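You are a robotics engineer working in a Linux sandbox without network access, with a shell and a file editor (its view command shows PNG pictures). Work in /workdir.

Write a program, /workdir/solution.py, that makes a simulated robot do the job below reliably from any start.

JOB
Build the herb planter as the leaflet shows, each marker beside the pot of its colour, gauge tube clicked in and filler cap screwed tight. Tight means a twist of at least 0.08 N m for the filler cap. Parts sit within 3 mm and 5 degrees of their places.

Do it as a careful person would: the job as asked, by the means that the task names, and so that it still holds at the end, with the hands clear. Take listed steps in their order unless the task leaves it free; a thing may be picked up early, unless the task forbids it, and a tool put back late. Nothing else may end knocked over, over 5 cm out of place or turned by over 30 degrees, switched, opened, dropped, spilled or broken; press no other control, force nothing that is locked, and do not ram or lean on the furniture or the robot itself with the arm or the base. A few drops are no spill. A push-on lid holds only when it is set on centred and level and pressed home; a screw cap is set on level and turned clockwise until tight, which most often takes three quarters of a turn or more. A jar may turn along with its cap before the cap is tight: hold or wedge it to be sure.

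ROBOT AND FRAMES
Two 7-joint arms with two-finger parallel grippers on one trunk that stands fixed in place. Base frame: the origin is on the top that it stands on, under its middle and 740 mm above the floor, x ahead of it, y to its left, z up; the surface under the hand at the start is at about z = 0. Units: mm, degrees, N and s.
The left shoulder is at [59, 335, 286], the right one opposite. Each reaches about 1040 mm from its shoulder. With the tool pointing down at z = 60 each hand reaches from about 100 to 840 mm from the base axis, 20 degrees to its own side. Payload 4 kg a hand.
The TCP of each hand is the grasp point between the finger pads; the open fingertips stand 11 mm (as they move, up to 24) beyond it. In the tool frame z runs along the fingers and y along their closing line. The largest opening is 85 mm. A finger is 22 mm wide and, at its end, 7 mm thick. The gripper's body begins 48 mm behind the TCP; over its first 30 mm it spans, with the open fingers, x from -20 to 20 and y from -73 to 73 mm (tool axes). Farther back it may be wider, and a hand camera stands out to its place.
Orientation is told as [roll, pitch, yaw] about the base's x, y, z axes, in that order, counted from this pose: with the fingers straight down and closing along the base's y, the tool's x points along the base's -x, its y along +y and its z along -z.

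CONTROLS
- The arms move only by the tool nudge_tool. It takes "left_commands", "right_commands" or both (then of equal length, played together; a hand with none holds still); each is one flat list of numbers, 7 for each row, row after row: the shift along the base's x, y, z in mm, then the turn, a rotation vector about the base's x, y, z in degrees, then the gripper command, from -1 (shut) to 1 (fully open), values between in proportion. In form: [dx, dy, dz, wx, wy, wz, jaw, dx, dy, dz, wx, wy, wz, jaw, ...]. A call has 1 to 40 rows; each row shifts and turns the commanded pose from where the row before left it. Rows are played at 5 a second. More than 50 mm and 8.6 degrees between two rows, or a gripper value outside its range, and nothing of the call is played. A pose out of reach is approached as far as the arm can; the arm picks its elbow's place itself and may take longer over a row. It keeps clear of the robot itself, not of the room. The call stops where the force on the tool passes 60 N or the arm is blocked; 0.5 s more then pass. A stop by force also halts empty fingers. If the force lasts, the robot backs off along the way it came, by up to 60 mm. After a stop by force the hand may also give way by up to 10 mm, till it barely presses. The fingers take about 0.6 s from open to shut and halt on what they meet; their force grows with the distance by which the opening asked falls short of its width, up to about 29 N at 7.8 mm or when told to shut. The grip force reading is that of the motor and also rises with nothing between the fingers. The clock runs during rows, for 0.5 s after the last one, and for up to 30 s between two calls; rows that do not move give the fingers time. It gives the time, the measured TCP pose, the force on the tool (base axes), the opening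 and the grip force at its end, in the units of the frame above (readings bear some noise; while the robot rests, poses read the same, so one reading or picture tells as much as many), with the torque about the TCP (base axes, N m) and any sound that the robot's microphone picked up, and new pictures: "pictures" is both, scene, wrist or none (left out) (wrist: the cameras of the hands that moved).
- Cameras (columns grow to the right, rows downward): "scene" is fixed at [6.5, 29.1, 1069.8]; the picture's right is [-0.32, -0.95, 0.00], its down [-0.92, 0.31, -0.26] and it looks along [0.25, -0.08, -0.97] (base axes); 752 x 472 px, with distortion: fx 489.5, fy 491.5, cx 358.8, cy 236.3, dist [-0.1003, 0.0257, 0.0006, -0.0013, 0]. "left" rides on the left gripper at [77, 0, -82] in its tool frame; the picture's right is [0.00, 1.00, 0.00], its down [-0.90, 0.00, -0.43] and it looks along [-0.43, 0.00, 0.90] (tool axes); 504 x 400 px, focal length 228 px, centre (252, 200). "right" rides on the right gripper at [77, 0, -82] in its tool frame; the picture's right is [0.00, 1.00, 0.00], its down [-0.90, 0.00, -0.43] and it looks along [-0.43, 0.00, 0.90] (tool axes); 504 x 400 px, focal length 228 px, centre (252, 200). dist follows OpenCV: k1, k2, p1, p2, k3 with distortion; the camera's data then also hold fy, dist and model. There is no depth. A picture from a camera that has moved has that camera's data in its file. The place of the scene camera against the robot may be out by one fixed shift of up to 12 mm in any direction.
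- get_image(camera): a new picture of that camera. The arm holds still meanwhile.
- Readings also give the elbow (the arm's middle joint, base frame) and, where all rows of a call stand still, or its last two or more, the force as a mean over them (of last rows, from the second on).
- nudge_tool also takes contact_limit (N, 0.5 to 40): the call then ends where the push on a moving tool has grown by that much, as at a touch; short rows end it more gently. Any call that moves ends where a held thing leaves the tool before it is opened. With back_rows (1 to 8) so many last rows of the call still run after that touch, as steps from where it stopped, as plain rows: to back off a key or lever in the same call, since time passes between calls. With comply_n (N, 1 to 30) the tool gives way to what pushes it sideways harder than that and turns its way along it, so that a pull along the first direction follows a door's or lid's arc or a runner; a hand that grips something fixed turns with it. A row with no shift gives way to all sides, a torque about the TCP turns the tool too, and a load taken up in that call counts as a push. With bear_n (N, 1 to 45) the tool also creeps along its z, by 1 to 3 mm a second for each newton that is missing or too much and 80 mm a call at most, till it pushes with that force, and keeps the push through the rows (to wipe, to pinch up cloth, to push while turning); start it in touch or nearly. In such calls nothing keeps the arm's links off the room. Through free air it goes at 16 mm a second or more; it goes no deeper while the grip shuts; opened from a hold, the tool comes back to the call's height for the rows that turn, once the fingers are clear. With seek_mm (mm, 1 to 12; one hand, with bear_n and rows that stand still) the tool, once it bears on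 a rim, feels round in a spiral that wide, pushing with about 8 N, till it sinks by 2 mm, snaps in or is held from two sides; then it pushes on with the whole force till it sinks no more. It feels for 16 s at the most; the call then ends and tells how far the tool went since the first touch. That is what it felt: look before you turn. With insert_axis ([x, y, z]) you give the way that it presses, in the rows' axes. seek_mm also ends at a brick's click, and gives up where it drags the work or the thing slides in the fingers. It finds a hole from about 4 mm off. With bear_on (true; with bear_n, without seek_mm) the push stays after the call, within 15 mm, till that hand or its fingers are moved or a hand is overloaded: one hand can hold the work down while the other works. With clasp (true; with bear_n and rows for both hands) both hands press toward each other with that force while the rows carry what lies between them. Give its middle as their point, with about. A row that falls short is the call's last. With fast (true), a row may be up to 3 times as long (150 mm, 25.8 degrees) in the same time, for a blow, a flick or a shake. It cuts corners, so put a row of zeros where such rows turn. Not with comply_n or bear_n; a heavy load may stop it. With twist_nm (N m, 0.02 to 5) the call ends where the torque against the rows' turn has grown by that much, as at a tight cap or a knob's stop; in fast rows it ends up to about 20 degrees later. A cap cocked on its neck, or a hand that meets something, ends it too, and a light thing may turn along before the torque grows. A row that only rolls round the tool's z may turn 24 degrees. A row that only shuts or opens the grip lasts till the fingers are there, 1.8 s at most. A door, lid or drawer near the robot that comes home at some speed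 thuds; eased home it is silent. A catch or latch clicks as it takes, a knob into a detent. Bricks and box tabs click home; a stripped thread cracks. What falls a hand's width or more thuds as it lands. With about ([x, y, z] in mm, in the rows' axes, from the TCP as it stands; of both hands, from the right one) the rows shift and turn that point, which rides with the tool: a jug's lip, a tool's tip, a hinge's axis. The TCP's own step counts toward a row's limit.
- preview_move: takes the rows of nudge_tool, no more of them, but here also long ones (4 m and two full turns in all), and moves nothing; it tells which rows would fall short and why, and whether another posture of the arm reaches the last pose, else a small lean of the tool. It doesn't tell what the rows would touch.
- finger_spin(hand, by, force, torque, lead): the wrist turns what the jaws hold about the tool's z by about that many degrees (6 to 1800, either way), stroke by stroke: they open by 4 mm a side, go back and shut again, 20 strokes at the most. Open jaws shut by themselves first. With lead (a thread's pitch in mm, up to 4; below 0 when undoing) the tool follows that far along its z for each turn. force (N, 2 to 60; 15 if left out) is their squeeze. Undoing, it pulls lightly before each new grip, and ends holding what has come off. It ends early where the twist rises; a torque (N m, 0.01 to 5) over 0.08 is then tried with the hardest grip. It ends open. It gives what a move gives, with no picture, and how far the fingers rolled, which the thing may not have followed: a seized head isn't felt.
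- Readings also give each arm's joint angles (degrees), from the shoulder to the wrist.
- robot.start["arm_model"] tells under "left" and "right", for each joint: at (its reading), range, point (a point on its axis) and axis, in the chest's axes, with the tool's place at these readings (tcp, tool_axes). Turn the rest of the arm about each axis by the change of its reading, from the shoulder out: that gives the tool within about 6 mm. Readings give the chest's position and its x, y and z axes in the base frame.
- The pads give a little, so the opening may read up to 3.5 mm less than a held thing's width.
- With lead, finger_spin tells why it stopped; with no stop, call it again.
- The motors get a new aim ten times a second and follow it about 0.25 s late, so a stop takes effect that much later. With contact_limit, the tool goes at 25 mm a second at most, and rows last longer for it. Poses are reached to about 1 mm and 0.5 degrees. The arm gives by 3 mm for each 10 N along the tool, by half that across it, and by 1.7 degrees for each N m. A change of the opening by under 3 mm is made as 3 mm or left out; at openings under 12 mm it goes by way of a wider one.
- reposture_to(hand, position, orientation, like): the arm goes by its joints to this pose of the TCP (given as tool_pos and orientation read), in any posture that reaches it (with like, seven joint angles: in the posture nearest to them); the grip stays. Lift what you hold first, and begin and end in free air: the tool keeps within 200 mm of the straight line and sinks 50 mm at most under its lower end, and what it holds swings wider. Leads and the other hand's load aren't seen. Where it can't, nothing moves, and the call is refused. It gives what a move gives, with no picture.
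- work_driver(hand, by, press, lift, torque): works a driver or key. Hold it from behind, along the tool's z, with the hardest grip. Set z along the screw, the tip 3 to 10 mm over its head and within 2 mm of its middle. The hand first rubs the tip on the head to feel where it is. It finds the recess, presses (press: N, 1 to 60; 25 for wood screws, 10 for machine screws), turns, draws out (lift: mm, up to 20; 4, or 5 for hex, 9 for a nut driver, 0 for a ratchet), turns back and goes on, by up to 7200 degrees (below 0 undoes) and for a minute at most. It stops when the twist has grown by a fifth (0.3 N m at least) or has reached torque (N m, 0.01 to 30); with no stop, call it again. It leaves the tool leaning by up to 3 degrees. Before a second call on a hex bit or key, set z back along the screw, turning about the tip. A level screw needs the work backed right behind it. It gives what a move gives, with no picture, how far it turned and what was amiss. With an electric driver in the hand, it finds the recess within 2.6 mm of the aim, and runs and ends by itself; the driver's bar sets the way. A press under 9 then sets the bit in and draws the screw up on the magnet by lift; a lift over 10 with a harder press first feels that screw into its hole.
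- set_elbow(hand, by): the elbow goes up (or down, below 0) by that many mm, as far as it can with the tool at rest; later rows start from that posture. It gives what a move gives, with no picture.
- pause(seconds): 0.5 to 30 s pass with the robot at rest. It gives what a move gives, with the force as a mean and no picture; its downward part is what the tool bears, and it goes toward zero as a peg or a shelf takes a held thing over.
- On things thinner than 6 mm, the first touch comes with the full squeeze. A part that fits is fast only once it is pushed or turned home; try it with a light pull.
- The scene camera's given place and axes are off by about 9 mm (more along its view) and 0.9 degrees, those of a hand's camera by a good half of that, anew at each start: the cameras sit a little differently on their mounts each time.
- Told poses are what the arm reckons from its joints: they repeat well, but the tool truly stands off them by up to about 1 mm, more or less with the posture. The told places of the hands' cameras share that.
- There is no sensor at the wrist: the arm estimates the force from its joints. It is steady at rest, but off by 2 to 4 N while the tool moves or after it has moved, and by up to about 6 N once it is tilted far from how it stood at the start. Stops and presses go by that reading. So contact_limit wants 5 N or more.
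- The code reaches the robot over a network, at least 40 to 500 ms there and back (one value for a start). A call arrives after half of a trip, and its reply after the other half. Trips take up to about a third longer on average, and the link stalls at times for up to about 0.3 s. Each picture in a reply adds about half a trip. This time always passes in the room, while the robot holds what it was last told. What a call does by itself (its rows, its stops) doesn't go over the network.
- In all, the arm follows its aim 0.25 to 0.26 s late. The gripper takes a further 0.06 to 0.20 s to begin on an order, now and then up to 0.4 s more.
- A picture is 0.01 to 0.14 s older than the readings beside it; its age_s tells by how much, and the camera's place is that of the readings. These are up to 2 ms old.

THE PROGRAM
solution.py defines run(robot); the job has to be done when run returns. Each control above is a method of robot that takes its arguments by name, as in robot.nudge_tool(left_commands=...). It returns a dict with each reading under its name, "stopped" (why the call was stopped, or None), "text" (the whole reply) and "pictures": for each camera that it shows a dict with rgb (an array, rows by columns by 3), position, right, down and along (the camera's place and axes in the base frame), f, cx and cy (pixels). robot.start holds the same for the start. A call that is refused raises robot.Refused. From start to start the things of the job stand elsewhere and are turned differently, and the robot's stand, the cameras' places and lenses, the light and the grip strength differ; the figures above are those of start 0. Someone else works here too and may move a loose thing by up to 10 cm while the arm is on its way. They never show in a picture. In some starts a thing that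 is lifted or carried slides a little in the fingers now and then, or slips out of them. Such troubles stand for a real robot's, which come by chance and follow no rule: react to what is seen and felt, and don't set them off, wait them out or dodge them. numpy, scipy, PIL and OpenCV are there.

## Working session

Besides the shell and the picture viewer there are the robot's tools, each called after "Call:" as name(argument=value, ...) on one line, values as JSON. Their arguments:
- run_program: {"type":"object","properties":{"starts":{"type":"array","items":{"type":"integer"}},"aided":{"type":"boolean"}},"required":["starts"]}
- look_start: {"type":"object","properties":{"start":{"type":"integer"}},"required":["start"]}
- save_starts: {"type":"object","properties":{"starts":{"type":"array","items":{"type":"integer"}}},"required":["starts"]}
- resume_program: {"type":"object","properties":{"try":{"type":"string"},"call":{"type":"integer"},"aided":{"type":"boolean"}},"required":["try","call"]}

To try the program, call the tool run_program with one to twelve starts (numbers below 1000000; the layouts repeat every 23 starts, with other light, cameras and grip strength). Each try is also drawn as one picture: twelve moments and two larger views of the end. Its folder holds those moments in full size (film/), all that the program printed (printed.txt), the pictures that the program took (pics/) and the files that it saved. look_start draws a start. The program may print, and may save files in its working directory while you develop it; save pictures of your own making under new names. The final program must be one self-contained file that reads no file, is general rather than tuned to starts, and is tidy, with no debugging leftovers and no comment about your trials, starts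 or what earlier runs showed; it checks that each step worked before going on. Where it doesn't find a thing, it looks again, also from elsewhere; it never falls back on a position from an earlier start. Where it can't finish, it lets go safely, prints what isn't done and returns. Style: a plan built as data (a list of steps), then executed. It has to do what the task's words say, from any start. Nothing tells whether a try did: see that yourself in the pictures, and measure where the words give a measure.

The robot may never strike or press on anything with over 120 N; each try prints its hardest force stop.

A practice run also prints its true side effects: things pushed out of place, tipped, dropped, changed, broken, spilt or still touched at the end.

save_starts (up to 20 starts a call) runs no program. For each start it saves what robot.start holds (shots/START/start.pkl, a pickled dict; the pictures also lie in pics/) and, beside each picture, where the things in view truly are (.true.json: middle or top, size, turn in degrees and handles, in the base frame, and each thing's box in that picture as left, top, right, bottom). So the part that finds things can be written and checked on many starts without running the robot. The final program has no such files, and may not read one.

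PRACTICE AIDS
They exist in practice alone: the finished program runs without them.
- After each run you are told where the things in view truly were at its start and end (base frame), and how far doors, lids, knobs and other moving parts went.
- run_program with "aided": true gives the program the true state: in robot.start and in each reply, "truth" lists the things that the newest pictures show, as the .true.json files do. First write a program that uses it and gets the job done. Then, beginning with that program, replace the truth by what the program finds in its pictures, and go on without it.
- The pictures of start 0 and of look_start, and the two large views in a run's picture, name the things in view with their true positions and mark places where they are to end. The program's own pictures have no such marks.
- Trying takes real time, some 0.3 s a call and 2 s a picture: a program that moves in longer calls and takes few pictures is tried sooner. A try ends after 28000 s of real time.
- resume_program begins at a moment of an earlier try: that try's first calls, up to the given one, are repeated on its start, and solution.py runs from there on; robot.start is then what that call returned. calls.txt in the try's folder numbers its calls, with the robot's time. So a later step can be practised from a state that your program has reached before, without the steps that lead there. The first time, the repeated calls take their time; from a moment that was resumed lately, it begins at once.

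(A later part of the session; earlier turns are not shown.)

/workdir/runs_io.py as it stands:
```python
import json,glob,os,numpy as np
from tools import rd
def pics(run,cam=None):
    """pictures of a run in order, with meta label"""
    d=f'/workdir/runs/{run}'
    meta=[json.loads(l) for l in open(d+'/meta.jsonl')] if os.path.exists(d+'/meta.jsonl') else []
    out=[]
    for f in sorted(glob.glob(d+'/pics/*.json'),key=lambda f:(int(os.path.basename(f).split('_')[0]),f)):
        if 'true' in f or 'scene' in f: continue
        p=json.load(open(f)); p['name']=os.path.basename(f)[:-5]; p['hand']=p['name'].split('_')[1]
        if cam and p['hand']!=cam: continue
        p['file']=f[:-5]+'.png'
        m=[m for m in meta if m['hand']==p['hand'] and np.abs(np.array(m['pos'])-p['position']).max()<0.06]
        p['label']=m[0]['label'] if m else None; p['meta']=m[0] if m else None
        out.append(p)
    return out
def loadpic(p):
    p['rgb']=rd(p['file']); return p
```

View /workdir/runs/018_start0/film.png

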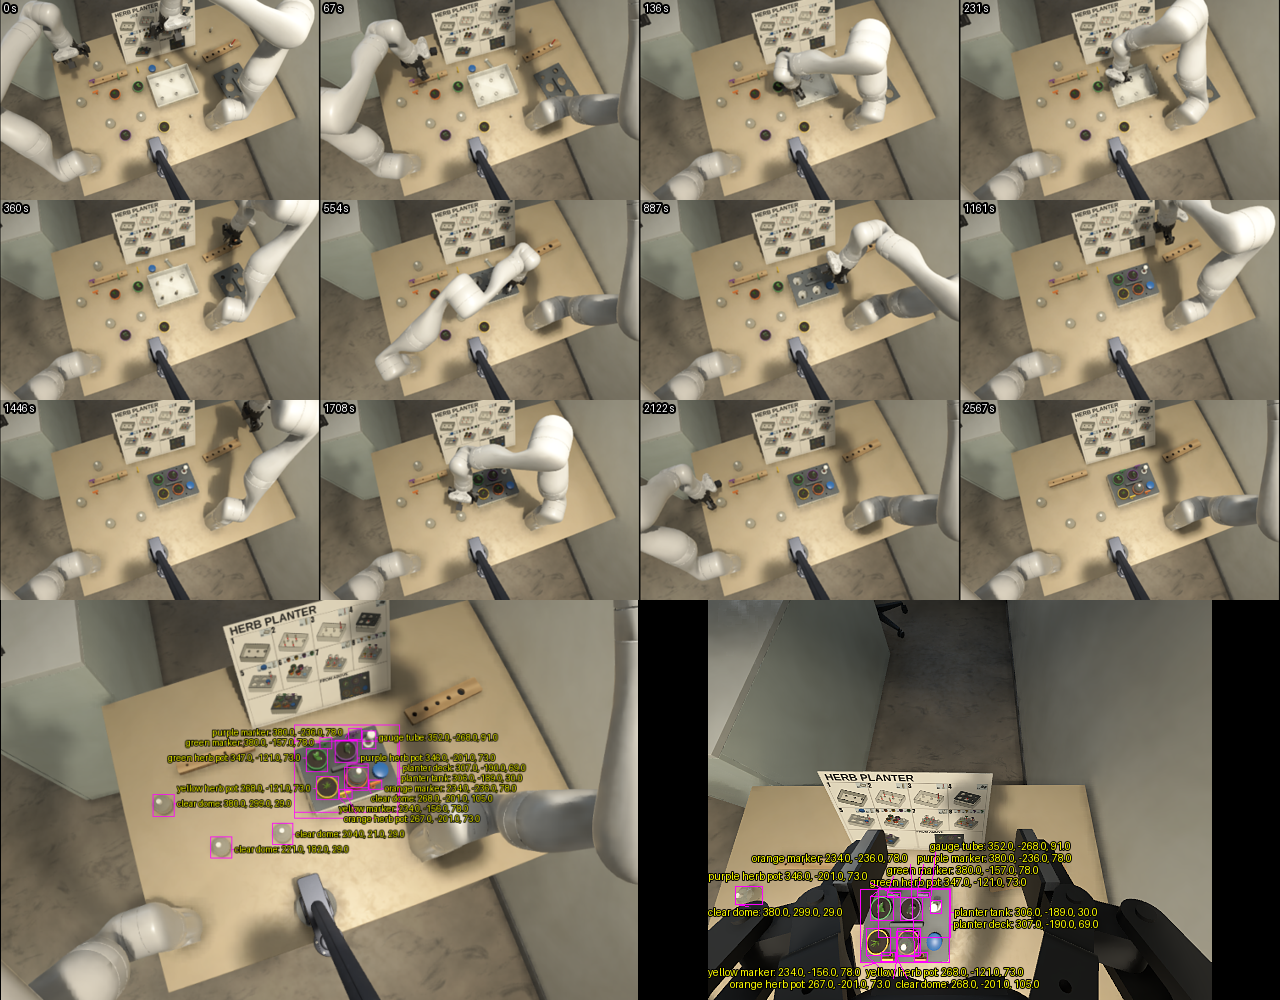

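```bash
cd /workdir && cut -c1-170 runs/018_start0/log.txt | sed -n 150,442p | grep -v "^   gather" 
```

```text
    in hand support 0.76 y -0.3 [-0.   0.   0.3 -0.  -0.   0. ]
    goal cost 0.02 rise 35 [ 36.   26.1   0.  121.    0.   32.8   8.5]
    held 0.74 / 0.74 width 56.8 [-0.  0. -0. -0. -0. -0.]
    refit deck 1 support 0.79 moved [-1.2 -0.7  1.3  0.   0.   0.1] z 53.6
    held 0.71 / 0.71 width 56.8 [-0.   0.   0.1 -0.  -0.  -0. ]
    refit deck 2 support 0.80 moved [ 0.1 -0.  -0.2  0.  -0.  -0.1] z 53.4
      [350 nudge_tool t=971] stopped in row 14 (right hand): TOUCH
    lowered [0. 0. 0.] left 0.6 off [-0.2  0.7 -0.6  0.1  0.1 -0.1] F [ 0.1  0.3 -0.2]
    open T 0.07
    check support 0.82 judge 0.80 [ 0.1 -0.8  1.1  0.1  0.4  0. ] felt [ 0.3 -0.5  0.6  0.1  0.   0.1]
      truth wick [-69.3  40.  -26.4] -3 0
      truth green herb pot [-69.3  40.   19.6] 59 0
STEP 9 purple pot call 352 t 975 cpu 42 real 1030
   direct cost 2.73
   right at [137.7 122.7   2.8] lean 24 opening 77.0 [ 72.7  51.9   0.   78.4 -11.5  71.5 -21.9]
    refit purple pot 1 support 0.35 moved [-0.2 -0.6 -1.1  0.  -0.  -0. ] z 1.6
    judge 0.37 (0.26)
  TROUBLE the purple pot was not found
   direct cost 3.09
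   right at [135.9 125.    1. ] lean 24 opening 77.0 [ 76.   53.6   0.   74.7  -6.7  74.9 -13. ]
    refit purple pot 1 support 0.86 moved [ 0.1  0.1 -0.4 -0.  -0.  -0. ] z 0.6
    judge 0.85 (0.85)
    refit purple pot 2 support 0.86 moved [-0.  -0.  -0.2 -0.   0.   0. ] z 0.3
    share 0.80
      truth purple herb pot [ 0.1 -0.1 35.7] -27 0
    shut on 57.6 left 0.2 [-0.8  0.  -0.3  0.   0.1 -0.2]
    in hand support 0.64 y -0.3 [-0.   0.   0.3 -0.  -0.   0. ]
    goal cost 1.52 rise 35 [ 21.6  36.4   0.  105.6  -3.2  61.9  -4.9]
    held 0.66 / 0.67 width 57.6 [-0.   0.   0.1 -0.  -0.  -0. ]
    refit deck 1 support 0.76 moved [ 0.7 -0.2 -0.2  0.   0.  -0.1] z 53.2
    held 0.67 / 0.68 width 57.6 [-0.  0.  0. -0. -0. -0.]
    refit deck 2 support 0.77 moved [ 0.2  0.2 -0.  -0.   0.  -0. ] z 53.2
      [372 nudge_tool t=1029] stopped in row 14 (right hand): TOUCH
    lowered [0. 0. 0.] left 0.1 off [-0.2  0.1 -0.   0.  -0.1 -0.2] F [ 1.9 -0.4  0.5]
    open T 0.24
    check support 0.77 judge 0.76 [-0.4 -1.1  1.  -0.5  0.3 -0. ] felt [-0.2 -0.2  0.1 -0.   0.1  0.2]
      truth purple herb pot [10.8 38.5 19.8] 19 0
      truth wick [  9.8  39.5 -26.2] -13 0
STEP 10 yellow pot call 374 t 1033 cpu 45 real 1094
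   direct cost 1.18
   left at [112.7 -72.2   1.2] lean 12 opening 77.0 [-74.4  37.7   0.  107.8  15.6  41.7  47.1]
    refit yellow pot 1 support 0.84 moved [ 1.  -0.4 -0.6  0.   0.  -0. ] z 0.5
    judge 0.83 (0.83)
    refit yellow pot 2 support 0.86 moved [ 0.   0.1  0.1  0.   0.  -0. ] z 0.6
    share 0.83
      truth yellow herb pot [-1.7  0.4 35.4] -11 0
    shut on 57.6 left 0.1 [ 0.8  0.5  0.1 -0.2  0.1 -0.2]
    in hand support 0.80 y -0.3 [ 0.   0.  -0.1 -0.   0.   0. ]
    goal cost 0.09 rise 35 [-58.6  42.7   0.   87.   12.1  57.4  50.9]
    held 0.77 / 0.77 width 57.6 [ 0.   0.   0.1 -0.   0.   0. ]
    refit deck 1 support 0.78 moved [ 0.6  0.3 -0.   0.   0.  -0.3] z 53.2
    held 0.77 / 0.76 width 57.6 [ 0.  0.  0. -0.  0.  0.]
    refit deck 2 support 0.74 moved [ 0.  -0.1  0.2  0.   0.  -0. ] z 53.4
      [387 nudge_tool t=1067] stopped in row 14 (left hand): TOUCH
    lowered [0. 0. 0.] left 1.5 off [ 0.2  0.2 -1.5 -0.1 -0.  -0.3] F [0.7 1.  1.2]
    open T 0.23
    check support 0.86 judge 0.83 [ 0.2 -1.1  0.6  0.1  0.4 -0. ] felt [ 0.4 -0.4  1.5 -0.   0.   0.3]
      truth yellow herb pot [-70.  -40.8  19.6] 94 0
      truth wick [-71.  -40.8 -26.4] 177 0
STEP 11 orange pot call 389 t 1071 cpu 47 real 1140
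   direct cost 1.94
   left at [357.7 116.3  -1. ] lean 12 opening 77.0 [-30.4  37.    0.  110.4   8.8  43.3  23.4]
    refit orange pot 1 support 0.84 moved [ 1.3 -2.4  1.2 -0.   0.   0. ] z 0.3
    judge 0.82 (0.82)
    refit orange pot 2 support 0.87 moved [-0.   0.   0.3 -0.   0.  -0. ] z 0.6
    share 0.85
      truth orange herb pot [-1.   1.  35.4] -37 0
    shut on 56.8 left -0.0 [ 0.7  0.7  0.5 -0.   0.1 -0. ]
    in hand support 0.64 y -0.3 [ 0.   0.  -0.3 -0.   0.  -0. ]
    goal cost 1.33 rise 35 [-62.1  48.7   0.   73.9  13.4  61.   69.4]
    held 0.74 / 0.73 width 56.8 [ 0.   0.   0.1 -0.   0.   0. ]
    refit deck 1 support 0.78 moved [-0.1  0.1 -0.7  0.   0.   0.1] z 52.7
    held 0.69 / 0.68 width 56.8 [ 0.   0.   0.1 -0.   0.   0. ]
    refit deck 2 support 0.76 moved [-0.  -0.   0.2  0.   0.  -0. ] z 52.9
      [402 nudge_tool t=1102] stopped in row 14 (left hand): TOUCH
    lowered [0. 0. 0.] left 2.0 off [-0.9  0.1 -1.9 -0.1 -0.  -0. ] F [0.3 1.4 1.6]
    open T 0.34
    check support 0.85 judge 0.83 [-0.4 -1.   1.1 -0.2  0.7 -0. ] felt [-0.5 -0.2  2.  -0.1  0.   0.1]
      truth wick [  9.1 -39.8 -25.9] -62 0
      truth orange herb pot [ 10.1 -40.7  20.1] 69 0
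STEP 12 dome call 404 t 1106 cpu 49 real 1193
   direct cost 0.50
   right at [222.  182.    1.7] lean 0 opening 33.6 [ 72.4  44.8   0.   85.3   0.   49.8 -57.4]
    refit dome 1 support 0.38 moved [-1.1  0.6  0.4  0.  -0.   0. ] z 2.1
    judge 0.39 (0.39)
  TROUBLE the dome was not found
   direct cost 0.50
   right at [220.9 182.6   2.1] lean 0 opening 33.6 [ 72.6  44.8   0.   85.2  -0.   49.9 -57.6]
    refit dome 1 support 0.40 moved [-0.1  0.   0.5  0.  -0.   0. ] z 2.6
    judge 0.41 (0.41)
  TROUBLE the dome was not found
   direct cost 0.50
   right at [220.8 182.6   2.6] lean 0 opening 33.6 [ 72.6  44.8   0.   85.2  -0.   50.  -72.6]
    refit dome 1 support 0.25 moved [ 0.   0.2  0.1 -0.   0.   0. ] z 2.7
    judge 0.26 (0.26)
  TROUBLE the dome was not found
   direct cost 0.50
   right at [220.8 182.8   2.7] lean 0 opening 33.6 [ 72.6  44.8   0.   85.2  -0.   50.  -57.6]
    refit dome 1 support 0.36 moved [ 0.1 -0.2  0.6  0.  -0.   0. ] z 3.3
    judge 0.37 (0.37)
  TROUBLE the dome was not found
GIVEN UP the dome was not found
STEP 13 dome call 555 t 1550 cpu 80 real 1653
   direct cost 0.16
   right at [204.2  20.6   1.4] lean 0 opening 33.6 [ 67.6  30.5   0.  117.7  -0.   31.8 -82.6]
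    refit dome 1 support 0.50 moved [ 0.4  0.3 -0.5  0.   0.  -0. ] z 0.9
    judge 0.51 (0.51)
  TROUBLE the dome was not found
   direct cost 0.53
   right at [204.6  20.8   0.9] lean 0 opening 33.6 [ 67.6  30.6   0.  117.7  -0.   31.7 -37.6]
    refit dome 1 support 0.30 moved [ 0.1  0.2 -0.6 -0.   0.  -0. ] z 0.3
    judge 0.31 (0.31)
  TROUBLE the dome was not found
   direct cost 0.54
   right at [204.6  21.1   0.3] lean 0 opening 33.6 [ 67.6  30.7   0.  117.7  -0.   31.6 -37.6]
    refit dome 1 support 0.29 moved [-0.3  0.  -0.5 -0.   0.   0. ] z -0.3
    judge 0.30 (0.30)
  TROUBLE the dome was not found
   direct cost 0.55
   right at [204.3  21.1  -0.3] lean 0 opening 33.6 [ 67.7  30.7   0.  117.7  -0.   31.5 -37.7]
    refit dome 1 support 0.33 moved [-0.3  0.1 -0.4 -0.   0.   0. ] z -0.7
    judge 0.34 (0.34)
  TROUBLE the dome was not found
GIVEN UP the dome was not found
STEP 14 dome call 705 t 1974 cpu 106 real 2128
   direct cost 0.83
   right at [379.8 298.9   0.7] lean 12 opening 33.6 [63.4 57.5  0.  58.3  0.9 52.3 -3.8]
    refit dome 1 support 0.44 moved [-0.6  0.9 -0.5  0.  -0.   0. ] z 0.2
    judge 0.45 (0.45)
  TROUBLE the dome was not found
   direct cost 0.75
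   left at [379.2 299.8   0.2] lean 0 opening 33.6 [ -5.4  26.1   0.  128.4  -0.   25.5 -69.6]
    refit dome 1 support 0.49 moved [ 0.2 -1.5 -0.3 -0.  -0.   0. ] z -0.1
    judge 0.51 (0.51)
  TROUBLE the dome was not found
   direct cost 0.75
   left at [379.4 298.3  -0.1] lean 0 opening 33.6 [ -5.7  26.2   0.  128.3  -0.   25.5 -54.3]
    refit dome 1 support 0.45 moved [-0.   0.1  0.1 -0.  -0.  -0. ] z -0.1
    judge 0.47 (0.47)
  TROUBLE the dome was not found
   direct cost 0.75
   left at [379.4 298.3  -0.1] lean 0 opening 33.6 [ -5.7  26.2   0.  128.3   0.   25.5 -54.3]
    refit dome 1 support 0.48 moved [-0.2 -0.1 -0.2 -0.   0.  -0. ] z -0.2
    judge 0.49 (0.49)
  TROUBLE the dome was not found
GIVEN UP the dome was not found
STEP 15 dome call 856 t 2399 cpu 122 real 2540
   direct cost 0.18
   left at [553.2 160.7   1.8] lean 0 opening 33.6 [-18.9  43.2   0.   88.9  -0.   47.9 -86.1]
    refit dome 1 support 0.51 moved [ 0.4 -0.2  0.5 -0.  -0.   0. ] z 2.2
    judge 0.52 (0.52)
    refit dome 2 support 0.54 moved [-0.  -0.4 -0.2  0.  -0.  -0. ] z 2.1
    share 0.56
      truth clear dome [ 0.4  0.9 26.9] 1 0
    shut on 13.6 left -0.3 [ 0.5 -0.4  1.1 -0.1 -0.2  0.1]
    in hand support 0.59 y -0.4 [ 0. -0.  1.  0.  0.  0.]
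    goal cost 0.09 rise 11 [-68.7  42.8   0.   73.   -0.   64.2 -37. ]
    held 0.43 / 0.46 width 13.6 [ 0.  -0.  -0.7  0.   0.  -0. ]
    refit deck 1 support 0.82 moved [ 0.  -0.1 -0.1  0.   0.   0.1] z 52.8
    held 0.56 / 0.57 width 13.6 [ 0.  -0.  -0.7  0.   0.   0. ]
    refit deck 2 support 0.82 moved [ 0.   0.1 -0.   0.   0.   0.1] z 52.8
      [869 nudge_tool t=2427] stopped in row 7 (left hand): TOUCH
    lowered [0. 0. 0.] left -0.1 off [ 0.5 -0.5  0.1  0.  -0.2  0. ] F [1.2 0.5 0.4]
    open T 0.10
    check support 0.52 judge 0.51 [ 1.2 -1.   0.2 -0.5 -0.2 -0. ] felt [ 0.4 -0.4 -0.1  0.2 -0.1 -0. ]
      truth wick [  8.9 -39.7 -25.8] -62 0
      truth clear dome [  9.9 -38.7  52.2] 91 0
      truth orange herb pot [  9.9 -40.7  20.2] 69 0
STEP 16 green marker call 871 t 2431 cpu 124 real 2577
   direct cost 0.13
   left at [444.8  69.8   1. ] lean 0 opening 24.8 [-34.1  38.5   0.  101.4  -0.   40.1  31. ]
    refit green marker 1 support 0.72 moved [ 0.5 -0.5 -0.1 -0.5 -0.3 -0.3] z 0.9
    judge 0.72 (0.72)
    refit green marker 2 support 0.74 moved [ 0.1  0.4 -0.4  0.3 -0.1 -0.2] z 0.5
    share 0.74
      truth green marker [-0.2  0.2 27.5] 1 0
    shut on 4.8 left 0.2 [ 0.2  0.4  0.4  0.  -0.  -0.1]
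    in hand support 0.41 y -0.3 [ 0.   0.  -0.4 -0.   0.   0. ]
    goal cost 0.11 rise 22 [-56.7  46.9   0.   71.7  -0.   61.4 -33.9]
    held 0.49 / 0.49 width 4.8 [-0. -0.  1. -0.  0.  0.]
    refit deck 1 support 0.78 moved [ 0.5 -0.1  0.3  0.   0.   0. ] z 53.1
    held 0.52 / 0.50 width 4.8 [-0.   0.   1.3  0.   0.   0. ]
    refit deck 2 support 0.76 moved [-0.  -0.   0.2 -0.   0.  -0. ] z 53.3
      [884 nudge_tool t=2460] stopped in row 10 (left hand): TOUCH
    lowered [0. 0. 0.] left 1.1 off [-0.6  0.1 -1.1  0.1  0.  -0. ] F [1.7 0.5 0.4]
    open T 0.07
    check support 0.71 judge 0.71 [-0.1  0.6  0.4  0.2 -0.1  0.8] felt [-0.6  0.   1.1  0.1 -0.   0. ]
      truth green marker [-35.6  73.   24.7] 1 0
STEP 17 purple marker call 886 t 2464 cpu 125 real 2616
   direct cost 0.50
   left at [467.7 208.5   5. ] lean 0 opening 24.8 [-16.1  34.5   0.  109.3  -0.   36.2 -73.1]
    refit purple marker 1 support 0.77 moved [ 0.   0.   0.3 -0.3 -0.1 -0.6] z 5.3
    judge 0.76 (0.76)
    refit purple marker 2 support 0.78 moved [-0.1 -0.   0.3  0.1  0.  -0.2] z 5.6
    share 0.73
      truth purple marker [ 0.6  0.6 27.4] -180 0
    shut on 4.8 left 0.3 [ 0.6 -0.3  0.6  0.1 -0.  -0. ]
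    in hand support 0.56 y -0.2 [-0.  -0.  -1.6  0.   0.   0. ]
    goal cost 0.29 rise 22 [-60.5  56.1   0.   51.9  -0.   72.  -30. ]
    held 0.47 / 0.52 width 4.8 [ 0.   0.   1.9  0.  -0.  -0. ]
    refit deck 1 support 0.75 moved [-0.5  0.  -0.1  0.   0.   0. ] z 53.2
    held 0.51 / 0.58 width 4.8 [ 0.   0.   2.1 -0.  -0.  -0. ]
    refit deck 2 support 0.72 moved [ 0.1  0.1  0.   0.   0.  -0. ] z 53.3
      [899 nudge_tool t=2491] stopped in row 10 (left hand): TOUCH
    lowered [0. 0. 0.] left 1.3 off [-0.4  0.  -1.3  0.1  0.  -0.1] F [ 1.7 -0.4  0.5]
    open T 0.32
    check support 0.73 judge 0.73 [-0.6 -0.2  0.4  0.3  0.5  0.7] felt [ 0.4 -0.1  1.3 -0.1  0.   0.1]
      truth purple marker [44.8 72.7 24.7] 1 0
STEP 18 yellow marker call 901 t 2495 cpu 126 real 2655
   direct cost 0.39
   left at [448.8 -40.8   1.2] lean 0 opening 24.8 [-43.6  45.4   0.   85.5  -0.   49.   41.5]
    refit yellow marker 1 support 0.72 moved [ 0.5 -0.4 -0.3 -0.3 -0.4  0.1] z 0.9
    judge 0.72 (0.72)
    refit yellow marker 2 support 0.75 moved [-0.2 -0.1 -0.8 -0.1  0.1  0. ] z 0.1
    share 0.73
      truth yellow marker [-0.   0.2 27.9] 0 0
    shut on 4.8 left -0.2 [ 0.4  0.5  0.8  0.   0.3 -0.4]
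    in hand support 0.51 y -0.6 [-0.  0.  1. -0.  0. -0.]
    goal cost 0.30 rise 22 [-70.3  39.1   0.   87.8  -0.   53.  -20.2]
    held 0.59 / 0.59 width 4.8 [-0.  0.  0.  0.  0. -0.]
    refit deck 1 support 0.76 moved [ 0.4  0.4  0.1 -0.   0.   0.1] z 53.4
    held 0.46 / 0.48 width 4.8 [ 0.  -0.  -0.4  0.   0.   0. ]
    refit deck 2 support 0.73 moved [-0.1 -0.1  0.1  0.   0.  -0. ] z 53.5
      [914 nudge_tool t=2526] stopped in row 10 (left hand): TOUCH
    lowered [0. 0. 0.] left 0.5 off [-0.6  0.1 -0.5  0.1  0.1 -0.1] F [ 0.   0.1 -0.7]
    open T 0.20
    check support 0.73 judge 0.73 [ 0.4  0.3 -0.2  0.2  0.   1.3] felt [-0.5  0.   0.5  0.1 -0.1  0.1]
      truth yellow marker [-34.3 -73.4  24.5] 0 0
STEP 19 orange marker call 916 t 2530 cpu 127 real 2699
   direct cost 1.37
   left at [402.5 207.6   1.1] lean 10 opening 24.8 [-27.8  32.8   0.  115.7 -14.   37.7 -46.6]
    refit orange marker 1 support 0.74 moved [ 0.4  0.  -0.   0.2 -1.   0.3] z 1.1
    judge 0.75 (0.75)
    refit orange marker 2 support 0.79 moved [ 0.3  0.2 -0.5  0.2 -1.2  0.4] z 0.6
    share 0.81
    shut on 4.8 left -0.7 [ 0.7 -0.4  1.3 -0.   0.2  0.1]
    in hand support 0.70 y 0.0 [ 0.   0.   0.6  0.   0.  -0. ]
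    goal cost 0.34 rise 22 [-74.6  56.8   0.   51.2  -2.8  81.7 -15.3]
    held 0.64 / 0.64 width 4.8 [ 0.  -0.   0.1  0.   0.   0. ]
    refit deck 1 support 0.73 moved [ 0.3  0.6 -0.1 -0.   0.   0.2] z 53.3
    held 0.60 / 0.62 width 4.8 [ 0.  -0.  -0.5  0.   0.  -0. ]
    refit deck 2 support 0.72 moved [ 0.2 -0.1  0.   0.   0.   0. ] z 53.4
      [929 nudge_tool t=2559] stopped in row 11 (left hand): TOUCH
    lowered [0. 0. 0.] left 1.1 off [-0.7  0.3 -1.  -0.1 -0.4  0. ] F [ 0.6 -0.4 -0.2]
    open T 0.20
    check support 0.85 judge 0.84 [-0.2  0.2  0.3  0.4  0.2  0.8] felt [ 1.   0.4  1.2  0.1 -0.4  0. ]
END 932 2567.2
```

```bash
cd /workdir && ls runs | tr '\n' ' '; echo; cat src/x_mech2.py | head -30; for r in 011_start0 012_start0 013_start0; do ls runs/$r | head -12 | tr '\n' ' '; echo; done
```

```text
003_start0 004_start0 005_start0 006_start0 007_start0 007_start17 007_start4 007_start7 008_start17 008_start2 008_start7 008_start9 009_start0 010_start0 011_start0 012_start0 012_start17 012_start4 013_start0 014_start0 015_start1 015_start10 015_start11 015_start2 015_start3 015_start4 015_start5 015_start6 015_start7 015_start8 015_start9 016_start2 017_start0 017_start1 017_start2 017_start4 017_start5 017_start7 018_start0 
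def roll(a, deg, step=20, **kw):
    n = int(np.ceil(abs(deg) / step))
    return a.play([Pose(turn([0, 0, deg * (i + 1) / n]) @ a.aim.R, a.aim.p) for i in range(n)], **kw)
def run(robot):
    arms = {n: Arm(robot, n) for n in ('left', 'right')}
    L, R = arms['left'], arms['right']
    R.opening = 0
    R.play([], hold=3, bear_n=6); log('bear', short(R))
    for i in range(17):
        st = roll(R, -10, 5, hold=3, bear_n=6, picture=True); log('roll', short(R)); tr(R, K.p)
        d = [t for t in R.reply['truth'] if 'deck' in t['name']]
        if d and abs(d[0]['yaw'] + 90) > 8: break
    R.grip(54); log('open', short(R))
    R.move(R.aim.raised(90), picture=True); mark(R, 'cap_after'); tr(R, K(vec(78, -40, 0)))
calls.txt film film.png log.txt meta.jsonl pics printed.txt solution.py 
calls.txt film film.png log.txt meta.jsonl pics printed.txt solution.py truth.json 
calls.txt film film.png log.txt meta.jsonl ov001_survey.jpg ov002_survey.jpg ov003_survey.jpg ov004_survey.jpg ov005_survey.jpg ov006_survey.jpg ov007_survey.jpg 
```

```bash
cd /workdir && cat src/40_sight.py; cat live.py
```

```text
# ---------------------------------------------------------------- pictures

EDGE_BINS = 8
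TABLE_TINT = vec(0.19, 0.02)
# hue in the plane of warmth and greenness, its leeway, and the saturation from which it begins and is full
HUES = {"green": (85, 25, 0.1, 0.2), "purple": (-105, 20, 0.1, 0.2), "yellow": (18, 6.5, 0.3, 0.5),
        "orange": (-3, 6, 0.4, 0.55), "red": (-17, 7, 0.28, 0.5), "blue": (180, 25, 0.25, 0.45),
        "wood": (4, 9, 0.26, 0.33)}


def sample(image, uv):
    grid = uv.reshape(-1, uv.shape[-2], 2).astype(np.float32)
    return cv2.remap(image, grid, None, cv2.INTER_LINEAR, borderMode=cv2.BORDER_CONSTANT).reshape(*uv.shape[:-1], -1)


def ramp(x, low, high):
    return np.clip((x - low) / (high - low), 0, 1)


class View:
    """One picture of a hand's camera, with its edges and colours."""

    def __init__(self, arm, picture):
        self.arm, self.opening = arm, arm.width
        self.tool = camera_pose(picture) @ MOUNT.inv()
        self.focal, self.centre = picture["f"], vec(picture["cx"] - 0.5, picture["cy"] - 0.5)
        self.rgb = np.asarray(picture["rgb"])  #dbg
        rgb = np.asarray(picture["rgb"], np.float32)
        red, green, blue = cv2.split(np.log(cv2.GaussianBlur(rgb, (0, 0), 0.8) + 6))
        self.chroma = np.dstack([red - blue, green - (red + blue) / 2])     # warmth and greenness

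        red, green, blue = cv2.split(cv2.GaussianBlur(rgb / np.float32([1.18, 1.03, 0.84]), (0, 0), 0.7))
        light = (red + green + blue) / 3
        planes = np.dstack([light, red - blue, 1.3 * green - 0.65 * (red + blue)])
        self.gx, self.gy = cv2.Sobel(planes, cv2.CV_32F, 1, 0) / 8, cv2.Sobel(planes, cv2.CV_32F, 0, 1) / 8
        xx, yy, xy = (self.gx ** 2).sum(2), (self.gy ** 2).sum(2), (self.gx * self.gy).sum(2)
        level = cv2.GaussianBlur(light, (0, 0), 3) + 40
        self.faint = level * max(0.012, 1.6 * float(np.median((np.sqrt(xx + yy) / level)[:220])))
        power = np.hypot(xx - yy, 2 * xy) + 1e-6
        sure = 255 * power / (power + 2 * self.faint ** 2)
        self.edges = [np.uint8(sure * ramp(((xx - yy) * np.cos(a) + 2 * xy * np.sin(a)) / power, 0.5, 0.9))
                      for a in np.float32(np.arange(EDGE_BINS) * 2 * np.pi / EDGE_BINS)]
        self.cache, self.narrowed = {}, None

    @property
    def camera(self):
        return self.tool @ self.arm.mount

    def pixels(self, local):
        return local[..., :2] / np.maximum(local[..., 2:], 1) * self.focal + self.centre

    def project(self, points):
        return self.pixels(self.camera.inv()(points))

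    def cached(self, key, make):
        if key not in self.cache:
            self.cache[key] = make()
        return self.cache[key]

    @property
    def clear(self):
        """1 where the picture is not covered by the hand's own fingers."""
        def make():
            mask = np.zeros(self.faint.shape, np.uint8)
            for ends in hand_pieces(self.opening):
                corners = [(x, y, max(z, -100)) for z, x0, x1, y0, y1 in ends for x in (x0, x1) for y in (y0, y1)]
                uv = np.clip(self.pixels(self.arm.mount.inv()(corners)), -3000, 3000)
                cv2.fillConvexPoly(mask, cv2.convexHull(np.int32(uv)), 1)
            mask = 1 - cv2.dilate(mask, np.ones((7, 7) if self.arm.calibrated else (45, 45), np.uint8))
            mask[:3] = mask[-36:] = mask[:, :3] = mask[:, -3:] = 0
            return mask
        return self.cached(("clear", self.arm.calibrated), make) if self.narrowed is None else self.narrowed

    def lookup(self, local, shifts=np.zeros((1, 3))):
        """Pixel numbers of points in the camera's frame, a row for each shift; those outside land on the border."""
        x, y, z = (np.float32(shifts[:, i, None]) + np.float32(local[:, i]) for i in range(3))
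        scale = np.float32(self.focal) / np.maximum(z, 1)
        (height, width), (cx, cy) = self.faint.shape, np.float32(self.centre + 0.5)
        return np.int32(np.clip(y * scale + cy, 0, height - 1)) * width + np.int32(np.clip(x * scale + cx, 0, width - 1))

    def is_clear(self, local):
        return self.clear.take(self.lookup(local)[0]) > 0

    def shows(self, points):
        return self.is_clear(self.camera.inv()(points))

    def edge_maps(self, slack):
        """For each direction, how surely an edge runs within slack pixels."""
        disc = cv2.getStructuringElement(cv2.MORPH_ELLIPSE, (2 * slack + 1,) * 2)
        return self.cached(slack, lambda: np.array([cv2.dilate(plane, disc) for plane in self.edges]))

    def colour_map(self, colour):
        """How well each pixel fits a colour, from 0 to 1; the table's own colour sets the white."""
        def make():
            warm, green = cv2.split(self.chroma - (self.arm.tint - TABLE_TINT).astype(np.float32))
            if colour == "pale":
                return (1 - ramp(warm, 0.09, 0.17)) * ramp(warm, -0.3, -0.2) * (1 - ramp(np.abs(green), 0.06, 0.12))
            if colour == "felt":
                around = cv2.medianBlur(np.uint8(np.clip(128 + 400 * warm, 0, 255)), 41) / np.float32(400) - 0.32
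                return (ramp(around - warm, 0.03, 0.09) * (1 - ramp(np.abs(warm), 0.17, 0.25))
                        * (1 - ramp(np.abs(green - 0.15 * warm), 0.05, 0.1)))
            hue, near, weak, strong = HUES[colour]
            off = np.abs(wrap(np.degrees(np.arctan2(green, warm)) - hue))
            return ramp(np.hypot(warm, green), weak, strong) * (1 - ramp(off, near, 2 * near))
        return self.cached(colour, make)

    def without(self, placed_shapes):
        """The same view with whatever these shapes cover left out."""
        mask = self.clear.copy()
        for shape, pose in placed_shapes:
            for lump in shape.lumps():
                local = self.camera.inv()(pose(lump))
                if local[:, 2].min() > 20:
                    hull = cv2.convexHull(np.int32(np.clip(self.pixels(local), -3000, 3000)))
                    cv2.fillConvexPoly(mask, hull, 0)
                    cv2.polylines(mask, [hull], True, 0, 3)
        view = copy.copy(self)
        view.narrowed = mask
        return view

    def nearest_edges(self, uv, normals, radius):
        """For each pixel, the way along its normal to the likeliest edge, and how sure that edge is."""
        steps = np.arange(-radius - 1, radius + 1.01, 0.5)
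        probes = uv[:, None] + steps[None, :, None] * normals[:, None]
        gx, gy = sample(self.gx, probes), sample(self.gy, probes)
        nx, ny = normals[:, None, :1], normals[:, None, 1:]
        across, along = np.linalg.norm(gx * nx + gy * ny, axis=2), np.linalg.norm(gx * ny - gy * nx, axis=2)
        strength = np.maximum(across - along, 0)[:, 1:-1] / (sample(self.faint, uv[None])[0] + 1e-3)
        sure = strength ** 2 / (strength ** 2 + 1) * ((across[:, 1:-1] >= across[:, :-2]) & (across[:, 1:-1] > across[:, 2:]))
        best = (sure * (1 + 0.1 * np.minimum(strength, 5)) * np.exp(-(steps[1:-1] / radius) ** 2)).argmax(1)
        rows = np.arange(len(uv))
        a, b, c = across[rows, best], across[rows, best + 1], across[rows, best + 2]
        return steps[best + 1] + 0.25 * np.clip((a - c) / np.minimum(a - 2 * b + c, -1e-6), -1, 1), sure[rows, best]


# ---------------------------------------------------------------- fitting shapes to pictures

def hidden(points, view, blockers):
    """Which points are behind one of the blockers."""
    behind = np.zeros(len(points), bool)
    for shape, pose in blockers:
        behind |= shape.hides(pose.inv()(points), pose.inv()(view.camera.p), skin=-1.0)
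    return behind


def seen_outline(shape, pose, view, blockers=()):
    """The edge points of a shape that the camera faces, in the camera's frame, and their normals in the picture."""
    camera = view.camera
    eye = pose.inv()(camera.p)
    points, tangents = shape.outline(eye)
    keep = ~shape.hides(points, eye) & ~hidden(pose(points), view, blockers)
    local = camera.inv() @ pose
    points, tangents = local(points[keep]), tangents[keep] @ local.R.T
    run = unit(tangents[:, :2] - points[:, :2] * tangents[:, 2:] / np.maximum(points[:, 2:], 1))
    return points, np.c_[-run[:, 1], run[:, 0]]


def edge_terms(shape, pose, view, radius, blockers):
    """Pixel gaps between a shape's edges and the picture's, their weights, and how they change with the points."""
    points, normals = seen_outline(shape, pose, view, blockers)
    keep = view.is_clear(points)
    points, normals = points[keep], normals[keep]
    if not len(points):
        return points, points, np.zeros(0), np.zeros(0)
    gaps, weights = view.nearest_edges(view.pixels(points), normals, radius)
    slopes = view.focal / points[:, 2:] * np.c_[normals, -(normals * points[:, :2]).sum(1) / points[:, 2]]
    return points, slopes, gaps, weights


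def robust_step(slopes, gaps, weights, radius, offset, spread):
    """The change of the unknowns that closes the gaps best, given how far they already are from their prior."""
    step = np.zeros(len(spread))
    for _ in range(5):
        weighted = slopes * (weights / (1 + ((gaps - slopes @ step) / (0.4 * radius)) ** 2) ** 2)[:, None]
        step = np.linalg.solve(slopes.T @ weighted + np.diag(spread ** -2.0), weighted.T @ gaps - offset / spread ** 2)
    return step


def nudged(pose, change, pivot, axes):
    """A pose turned about its own point pivot and shifted; change is in mm and degrees along axes."""
    spin = turn(axes @ change[3:])
    return Pose(spin @ pose.R, pose(pivot) + axes @ change[:3] - spin @ pose.R @ pivot)


def refine(shape, pose, views, spread, radii=(5, 3, 2, 1.5, 1.5), blockers=(), axes=np.eye(3), pivot=np.zeros(3)):
    """Fit a shape's pose to the pictures' edges. Gives the pose and the share of its edges that were found."""
    spread, offset, support = np.maximum(vec(*spread), 1e-3), np.zeros(6), 0.0
    for radius in radii:
        rows, gaps, weights = [], [], []
        for view in views:
            points, slopes, gap, weight = edge_terms(shape, pose, view, radius, blockers)
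            camera = view.camera
            slopes = slopes @ camera.R.T
            rows.append(np.c_[slopes @ axes, np.radians(np.cross(camera(points) - pose(pivot), slopes)) @ axes])
            gaps.append(gap)
            weights.append(weight)
        rows, gaps, weights = np.vstack(rows), np.concatenate(gaps), np.concatenate(weights)
        step = robust_step(rows, gaps, weights, radius, offset, spread)
        pose, offset = nudged(pose, step, pivot, axes), offset + step
        support = float((weights * np.exp(-((gaps - rows @ step) / 1.3) ** 2)).sum() / (len(gaps) + 8))
    return pose, support


def edge_scores(shape, pose, shifts, views, step):
    """How well the pictures' edges bear out a shape at each of the shifts from pose, which lie step mm apart."""
    total, count = np.zeros(len(shifts)), np.zeros(len(shifts))
    tiles = np.floor(shifts[:, :2] / 100) @ (1, 1000)
    for tile in np.unique(tiles):
        inside = np.nonzero(tiles == tile)[0]
        middle = shifts[inside].mean(0)
        for view in views:
            points, normals = seen_outline(shape, pose.shifted(middle), view)
            thin = slice(None, None, len(points) // 90 + 1)
            points, normals = points[thin], normals[thin]
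            depth = np.median(points[:, 2])
            if depth < 40:
                continue
            bins = np.rint(np.arctan2(normals[:, 1], normals[:, 0]) * EDGE_BINS / np.pi).astype(int) % EDGE_BINS
            where = view.lookup(points, (shifts[inside] - middle) @ view.camera.R)
            shown = view.clear.take(where)
            slack = int(min(0.55 * step * view.focal / depth, 5))
            total[inside] += (view.edge_maps(slack).take(where + bins * view.faint.size) * shown).sum(1) / (255 * len(points))
            count[inside] += shown.mean(1)
    return total / (count + 0.25)


def grid(x0, x1, y0, y1, step):
    xs, ys = np.meshgrid(np.arange(x0, x1 + 1e-6, step), np.arange(y0, y1 + 1e-6, step))
    return np.c_[xs.ravel(), ys.ravel(), np.zeros(xs.size)]


# ---------------------------------------------------------------- where the cameras truly sit

def seat_roughly(arm, kind, pose, views):
    """Shift the camera on its hand until the pictures agree on where a large thing stands; gives that pose."""
    shifts = np.vstack([grid(-21, 21, -21, 21, 3) + UP * z for z in range(-15, 16, 5)])
    rows, gaps, weights, turns = [], [], [], []
    for view in views:
        if view.shows(pose(kind.spots)).mean() > 0.5:
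            start = pose.shifted(shifts[edge_scores(kind.shape, pose, shifts, [view], 4).argmax()])
            own, support = refine(kind.shape, start, [view], (4, 4, 4, 0, 0, 2))
            rows.append(np.c_[-view.camera.R, np.eye(3)[:, :2]])
            gaps.append(own.p - pose.p * (1, 1, 0))
            weights += [support ** 2] * 3
            turns.append(wrap(own.yaw - pose.yaw))
    if len(rows) < 2:
        raise Trouble(f"the {arm.name} camera has not seen enough of the {kind.name}")
    step = robust_step(np.vstack(rows), np.concatenate(gaps), np.array(weights), 20, np.zeros(5), np.full(5, 10.0))
    arm.mount, arm.calibrated = arm.mount.shifted(arm.mount.R @ step[:3]), True
    return upright(*pose.p[:2] + step[3:], 0, pose.yaw + np.median(turns))


def seat_finely(arm, placed_shapes, views, radii):
    """Fit the camera's seat on its hand together with shapes that stand on the table; gives their poses."""
    shapes, poses = map(list, zip(*placed_shapes))
    spread = vec(4, 4, 4, 0.7, 0.7, 0.7, *[4, 4, 2] * len(shapes))
    offset = np.zeros(len(spread))
    for radius in radii:
        rows, gaps, weights = [], [], []
        for view, (i, shape) in itertools.product(views, enumerate(shapes)):
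            others = [placed for k, placed in enumerate(placed_shapes) if k != i]
            points, slopes, gap, weight = edge_terms(shape, poses[i], view, radius, others)
            outer = slopes @ view.camera.R.T
            row = np.zeros((len(gap), len(spread)))
            row[:, :6] = -np.c_[slopes, np.radians(np.cross(points, slopes))]
            row[:, 6 + 3 * i:9 + 3 * i] = np.c_[outer[:, :2], np.radians(np.cross(view.camera(points) - poses[i].p, outer)[:, 2])]
            rows.append(row)
            gaps.append(gap)
            weights.append(weight)
        step = robust_step(np.vstack(rows), np.concatenate(gaps), np.concatenate(weights), radius, offset, spread)
        offset += step
        arm.mount = arm.mount @ Pose(turn(step[3:6]), step[:3])
        poses = [upright(*pose.p[:2] + change[:2], 0, pose.yaw + change[2]) for pose, change in zip(poses, step[6:].reshape(-1, 3))]
    return poses
"""offline views of a run with its calibrated cameras"""
from off import *
import pickle
def load_state(run,n=0):
    s=pickle.load(open(f'/workdir/runs/{run}/state{n:02d}.pkl','rb')); steps,things=make_plan(); arms={}
    for name,(R,p,tint,op) in zip(('right','left'),s['arms']):
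        a=arms[name]=FakeArm(name); a.mount,a.tint,a.calibrated=Pose(R,p),tint,True
    for t,(pl,host,built) in zip(things,s['things']):
        t.place,t.host,t.built=None if pl is None else Pose(*pl),None if host is None else things[host],built
    return arms,steps,things,s
def labelled(run,*labels):
    out=[]
    for p in pics(run):
        if p['label'] and (not labels or p['label'] in labels) and not (out and out[-1]['position']==p['position'] and out[-1]['hand']==p['hand']): out.append(p)
    return out
```

```bash
cd /workdir && grep -h -A1 "^roll\|^bear\|^open" runs/006_start0/log.txt | cut -c1-220 | head -50; cat off.py | head -40; ls runs/018_start0/ov* | head -80 | tr '\n' ' '
```

```text
# offline access to the program's modules
from tools import *
from runs_io import *
import glob,os,sys,time
for _f in sorted(glob.glob('/workdir/src/[1-8]*.py')): exec(compile(open(_f).read(),_f,'exec'))
np.set_printoptions(precision=2,suppress=True,linewidth=190)
class FakeArm:
    def __init__(s,name,corr=None):
        s.name=name; s.mount=MOUNT; s.calibrated=False; s.width=85.; s.tint=None
        if corr is not None: s.mount=MOUNT@Pose(turn(corr[3:]),corr[:3]); s.calibrated=True
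def mkview(arm,p,width=None):
    if 'rgb' not in p: loadpic(p)
    arm.width=width if width is not None else (p.get('meta') or {}).get('width',85.)
    v=View(arm,p); v.p=p; return v
def seat(arm):
    d=MOUNT.inv()@arm.mount; return np.r_[d.p,rotvec_of(d.R)]
def show(v,items,k=2,gamma=.7,crop=None,mask=False,blockers=()):
    im=np.clip(255*(v.rgb/255.)**gamma,0,255).astype(np.uint8)
    if mask: im=im.copy(); im[cv2.morphologyEx(v.clear,cv2.MORPH_GRADIENT,np.ones((2,2),np.uint8))>0]=(0,255,0)
    im=up(im,k); alluv=[]
    for shape,pose in items:
        P,n=seen_outline(shape,pose,v,blockers); uv=v.pixels(P[P[:,2]>20]); alluv.append(uv)
        for p in uv:
            if abs(p).max()<2000: cv2.circle(im,tuple(np.int32(((p+.5)*k-.5)*8)),6 if k<3 else 8,(255,0,0),-1,cv2.LINE_AA,3)
    if crop:
        uv=np.vstack(alluv); c=(uv.min(0)+uv.max(0))/2
        im=cv2.getRectSubPix(im,(int(crop*k),int(crop*k)),tuple(((c+.5)*k).astype(float)))
    return im
def LP(run,n): return pickle.load(open(f'/workdir/runs/{run}/{n}.pkl','rb'))
def truth_of(run):
    f=f'/workdir/runs/{run}/truth.json'
    return json.load(open(f)) if os.path.exists(f) else truth(int(run.split('start')[1]))
def calibrated(run):
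    tk=[t for t in truth_of(run) if t['name']=='planter tank'][0]
    T0=upright(*tk['centre'][:2],0,tk['yaw']); out=[]; arms={}
    for h in ('right','left'):
        a=arms[h]=FakeArm(h); vs=[mkview(a,p,85.) for p in pics(run,h) if p['label']]
        cv=[v for v in vs if v.p['label']=='calib']
        cv=[v for v in vs if v.p['label'] in ('calib','survey')]
        a.T=calibrate(a,TANK.shape,T0,cv); a.calibrated=True; a.T=calibrate(a,TANK.shape,a.T,cv); out+=vs
runs/018_start0/ov001_refit_fillercap.jpg runs/018_start0/ov002_refit_fillercap.jpg runs/018_start0/ov003_shut_fillercap.jpg runs/018_start0/ov004_refit_deck.jpg runs/018_start0/ov005_refit_deck.jpg runs/018_start0/ov006_after_fillercap.jpg runs/018_start0/ov007_refit_gaugetube.jpg runs/018_start0/ov008_refit_gaugetube.jpg runs/018_start0/ov009_shut_gaugetube.jpg runs/018_start0/ov010_aside_gaugetube.jpg runs/018_start0/ov011_refit_gaugetube.jpg runs/018_start0/ov012_refit_gaugetube.jpg runs/018_start0/ov013_shut_gaugetube.jpg runs/018_start0/ov014_refit_deck.jpg runs/018_start0/ov015_refit_deck.jpg runs/018_start0/ov016_refit_gaugetube.jpg runs/018_start0/ov017_refit_gaugetube.jpg runs/018_start0/ov018_shut_gaugetube.jpg runs/018_start0/ov019_refit_gaugetube.jpg runs/018_start0/ov020_refit_gaugetube.jpg runs/018_start0/ov021_refit_gaugetube.jpg runs/018_start0/ov022_shut_gaugetube.jpg runs/018_start0/ov023_refit_greenpot.jpg runs/018_start0/ov024_refit_greenpot.jpg runs/018_start0/ov025_shut_greenpot.jpg runs/018_start0/ov026_refit_deck.jpg runs/018_start0/ov027_refit_deck.jpg runs/018_start0/ov028_after_greenpot.jpg runs/018_start0/ov029_refit_purplepot.jpg runs/018_start0/ov030_refit_purplepot.jpg runs/018_start0/ov031_refit_purplepot.jpg runs/018_start0/ov032_shut_purplepot.jpg runs/018_start0/ov033_refit_deck.jpg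 runs/018_start0/ov034_refit_deck.jpg runs/018_start0/ov035_after_purplepot.jpg runs/018_start0/ov036_refit_yellowpot.jpg runs/018_start0/ov037_refit_yellowpot.jpg runs/018_start0/ov038_shut_yellowpot.jpg runs/018_start0/ov039_refit_deck.jpg runs/018_start0/ov040_refit_deck.jpg runs/018_start0/ov041_after_yellowpot.jpg runs/018_start0/ov042_refit_orangepot.jpg runs/018_start0/ov043_refit_orangepot.jpg runs/018_start0/ov044_shut_orangepot.jpg runs/018_start0/ov045_refit_deck.jpg runs/018_start0/ov046_refit_deck.jpg runs/018_start0/ov047_after_orangepot.jpg runs/018_start0/ov048_refit_dome.jpg runs/018_start0/ov049_refit_dome.jpg runs/018_start0/ov050_refit_dome.jpg runs/018_start0/ov051_refit_dome.jpg runs/018_start0/ov052_refit_dome.jpg runs/018_start0/ov053_refit_dome.jpg runs/018_start0/ov054_refit_dome.jpg runs/018_start0/ov055_refit_dome.jpg runs/018_start0/ov056_refit_dome.jpg runs/018_start0/ov057_refit_dome.jpg runs/018_start0/ov058_refit_dome.jpg runs/018_start0/ov059_refit_dome.jpg runs/018_start0/ov060_refit_dome.jpg runs/018_start0/ov061_refit_dome.jpg runs/018_start0/ov062_shut_dome.jpg runs/018_start0/ov063_refit_deck.jpg runs/018_start0/ov064_refit_deck.jpg runs/018_start0/ov065_after_dome.jpg runs/018_start0/ov066_refit_greenmarker.jpg runs/018_start0/ov067_refit_greenmarker.jpg runs/018_start0/ov068_shut_greenmarker.jpg runs/018_start0/ov069_refit_deck.jpg runs/018_start0/ov070_refit_deck.jpg runs/018_start0/ov071_after_greenmarker.jpg runs/018_start0/ov072_refit_purplemarker.jpg runs/018_start0/ov073_refit_purplemarker.jpg runs/018_start0/ov074_shut_purplemarker.jpg runs/018_start0/ov075_refit_deck.jpg runs/018_start0/ov076_refit_deck.jpg runs/018_start0/ov077_after_purplemarker.jpg runs/018_start0/ov078_refit_yellowmarker.jpg runs/018_start0/ov079_refit_yellowmarker.jpg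 runs/018_start0/ov080_shut_yellowmarker.jpg 
```

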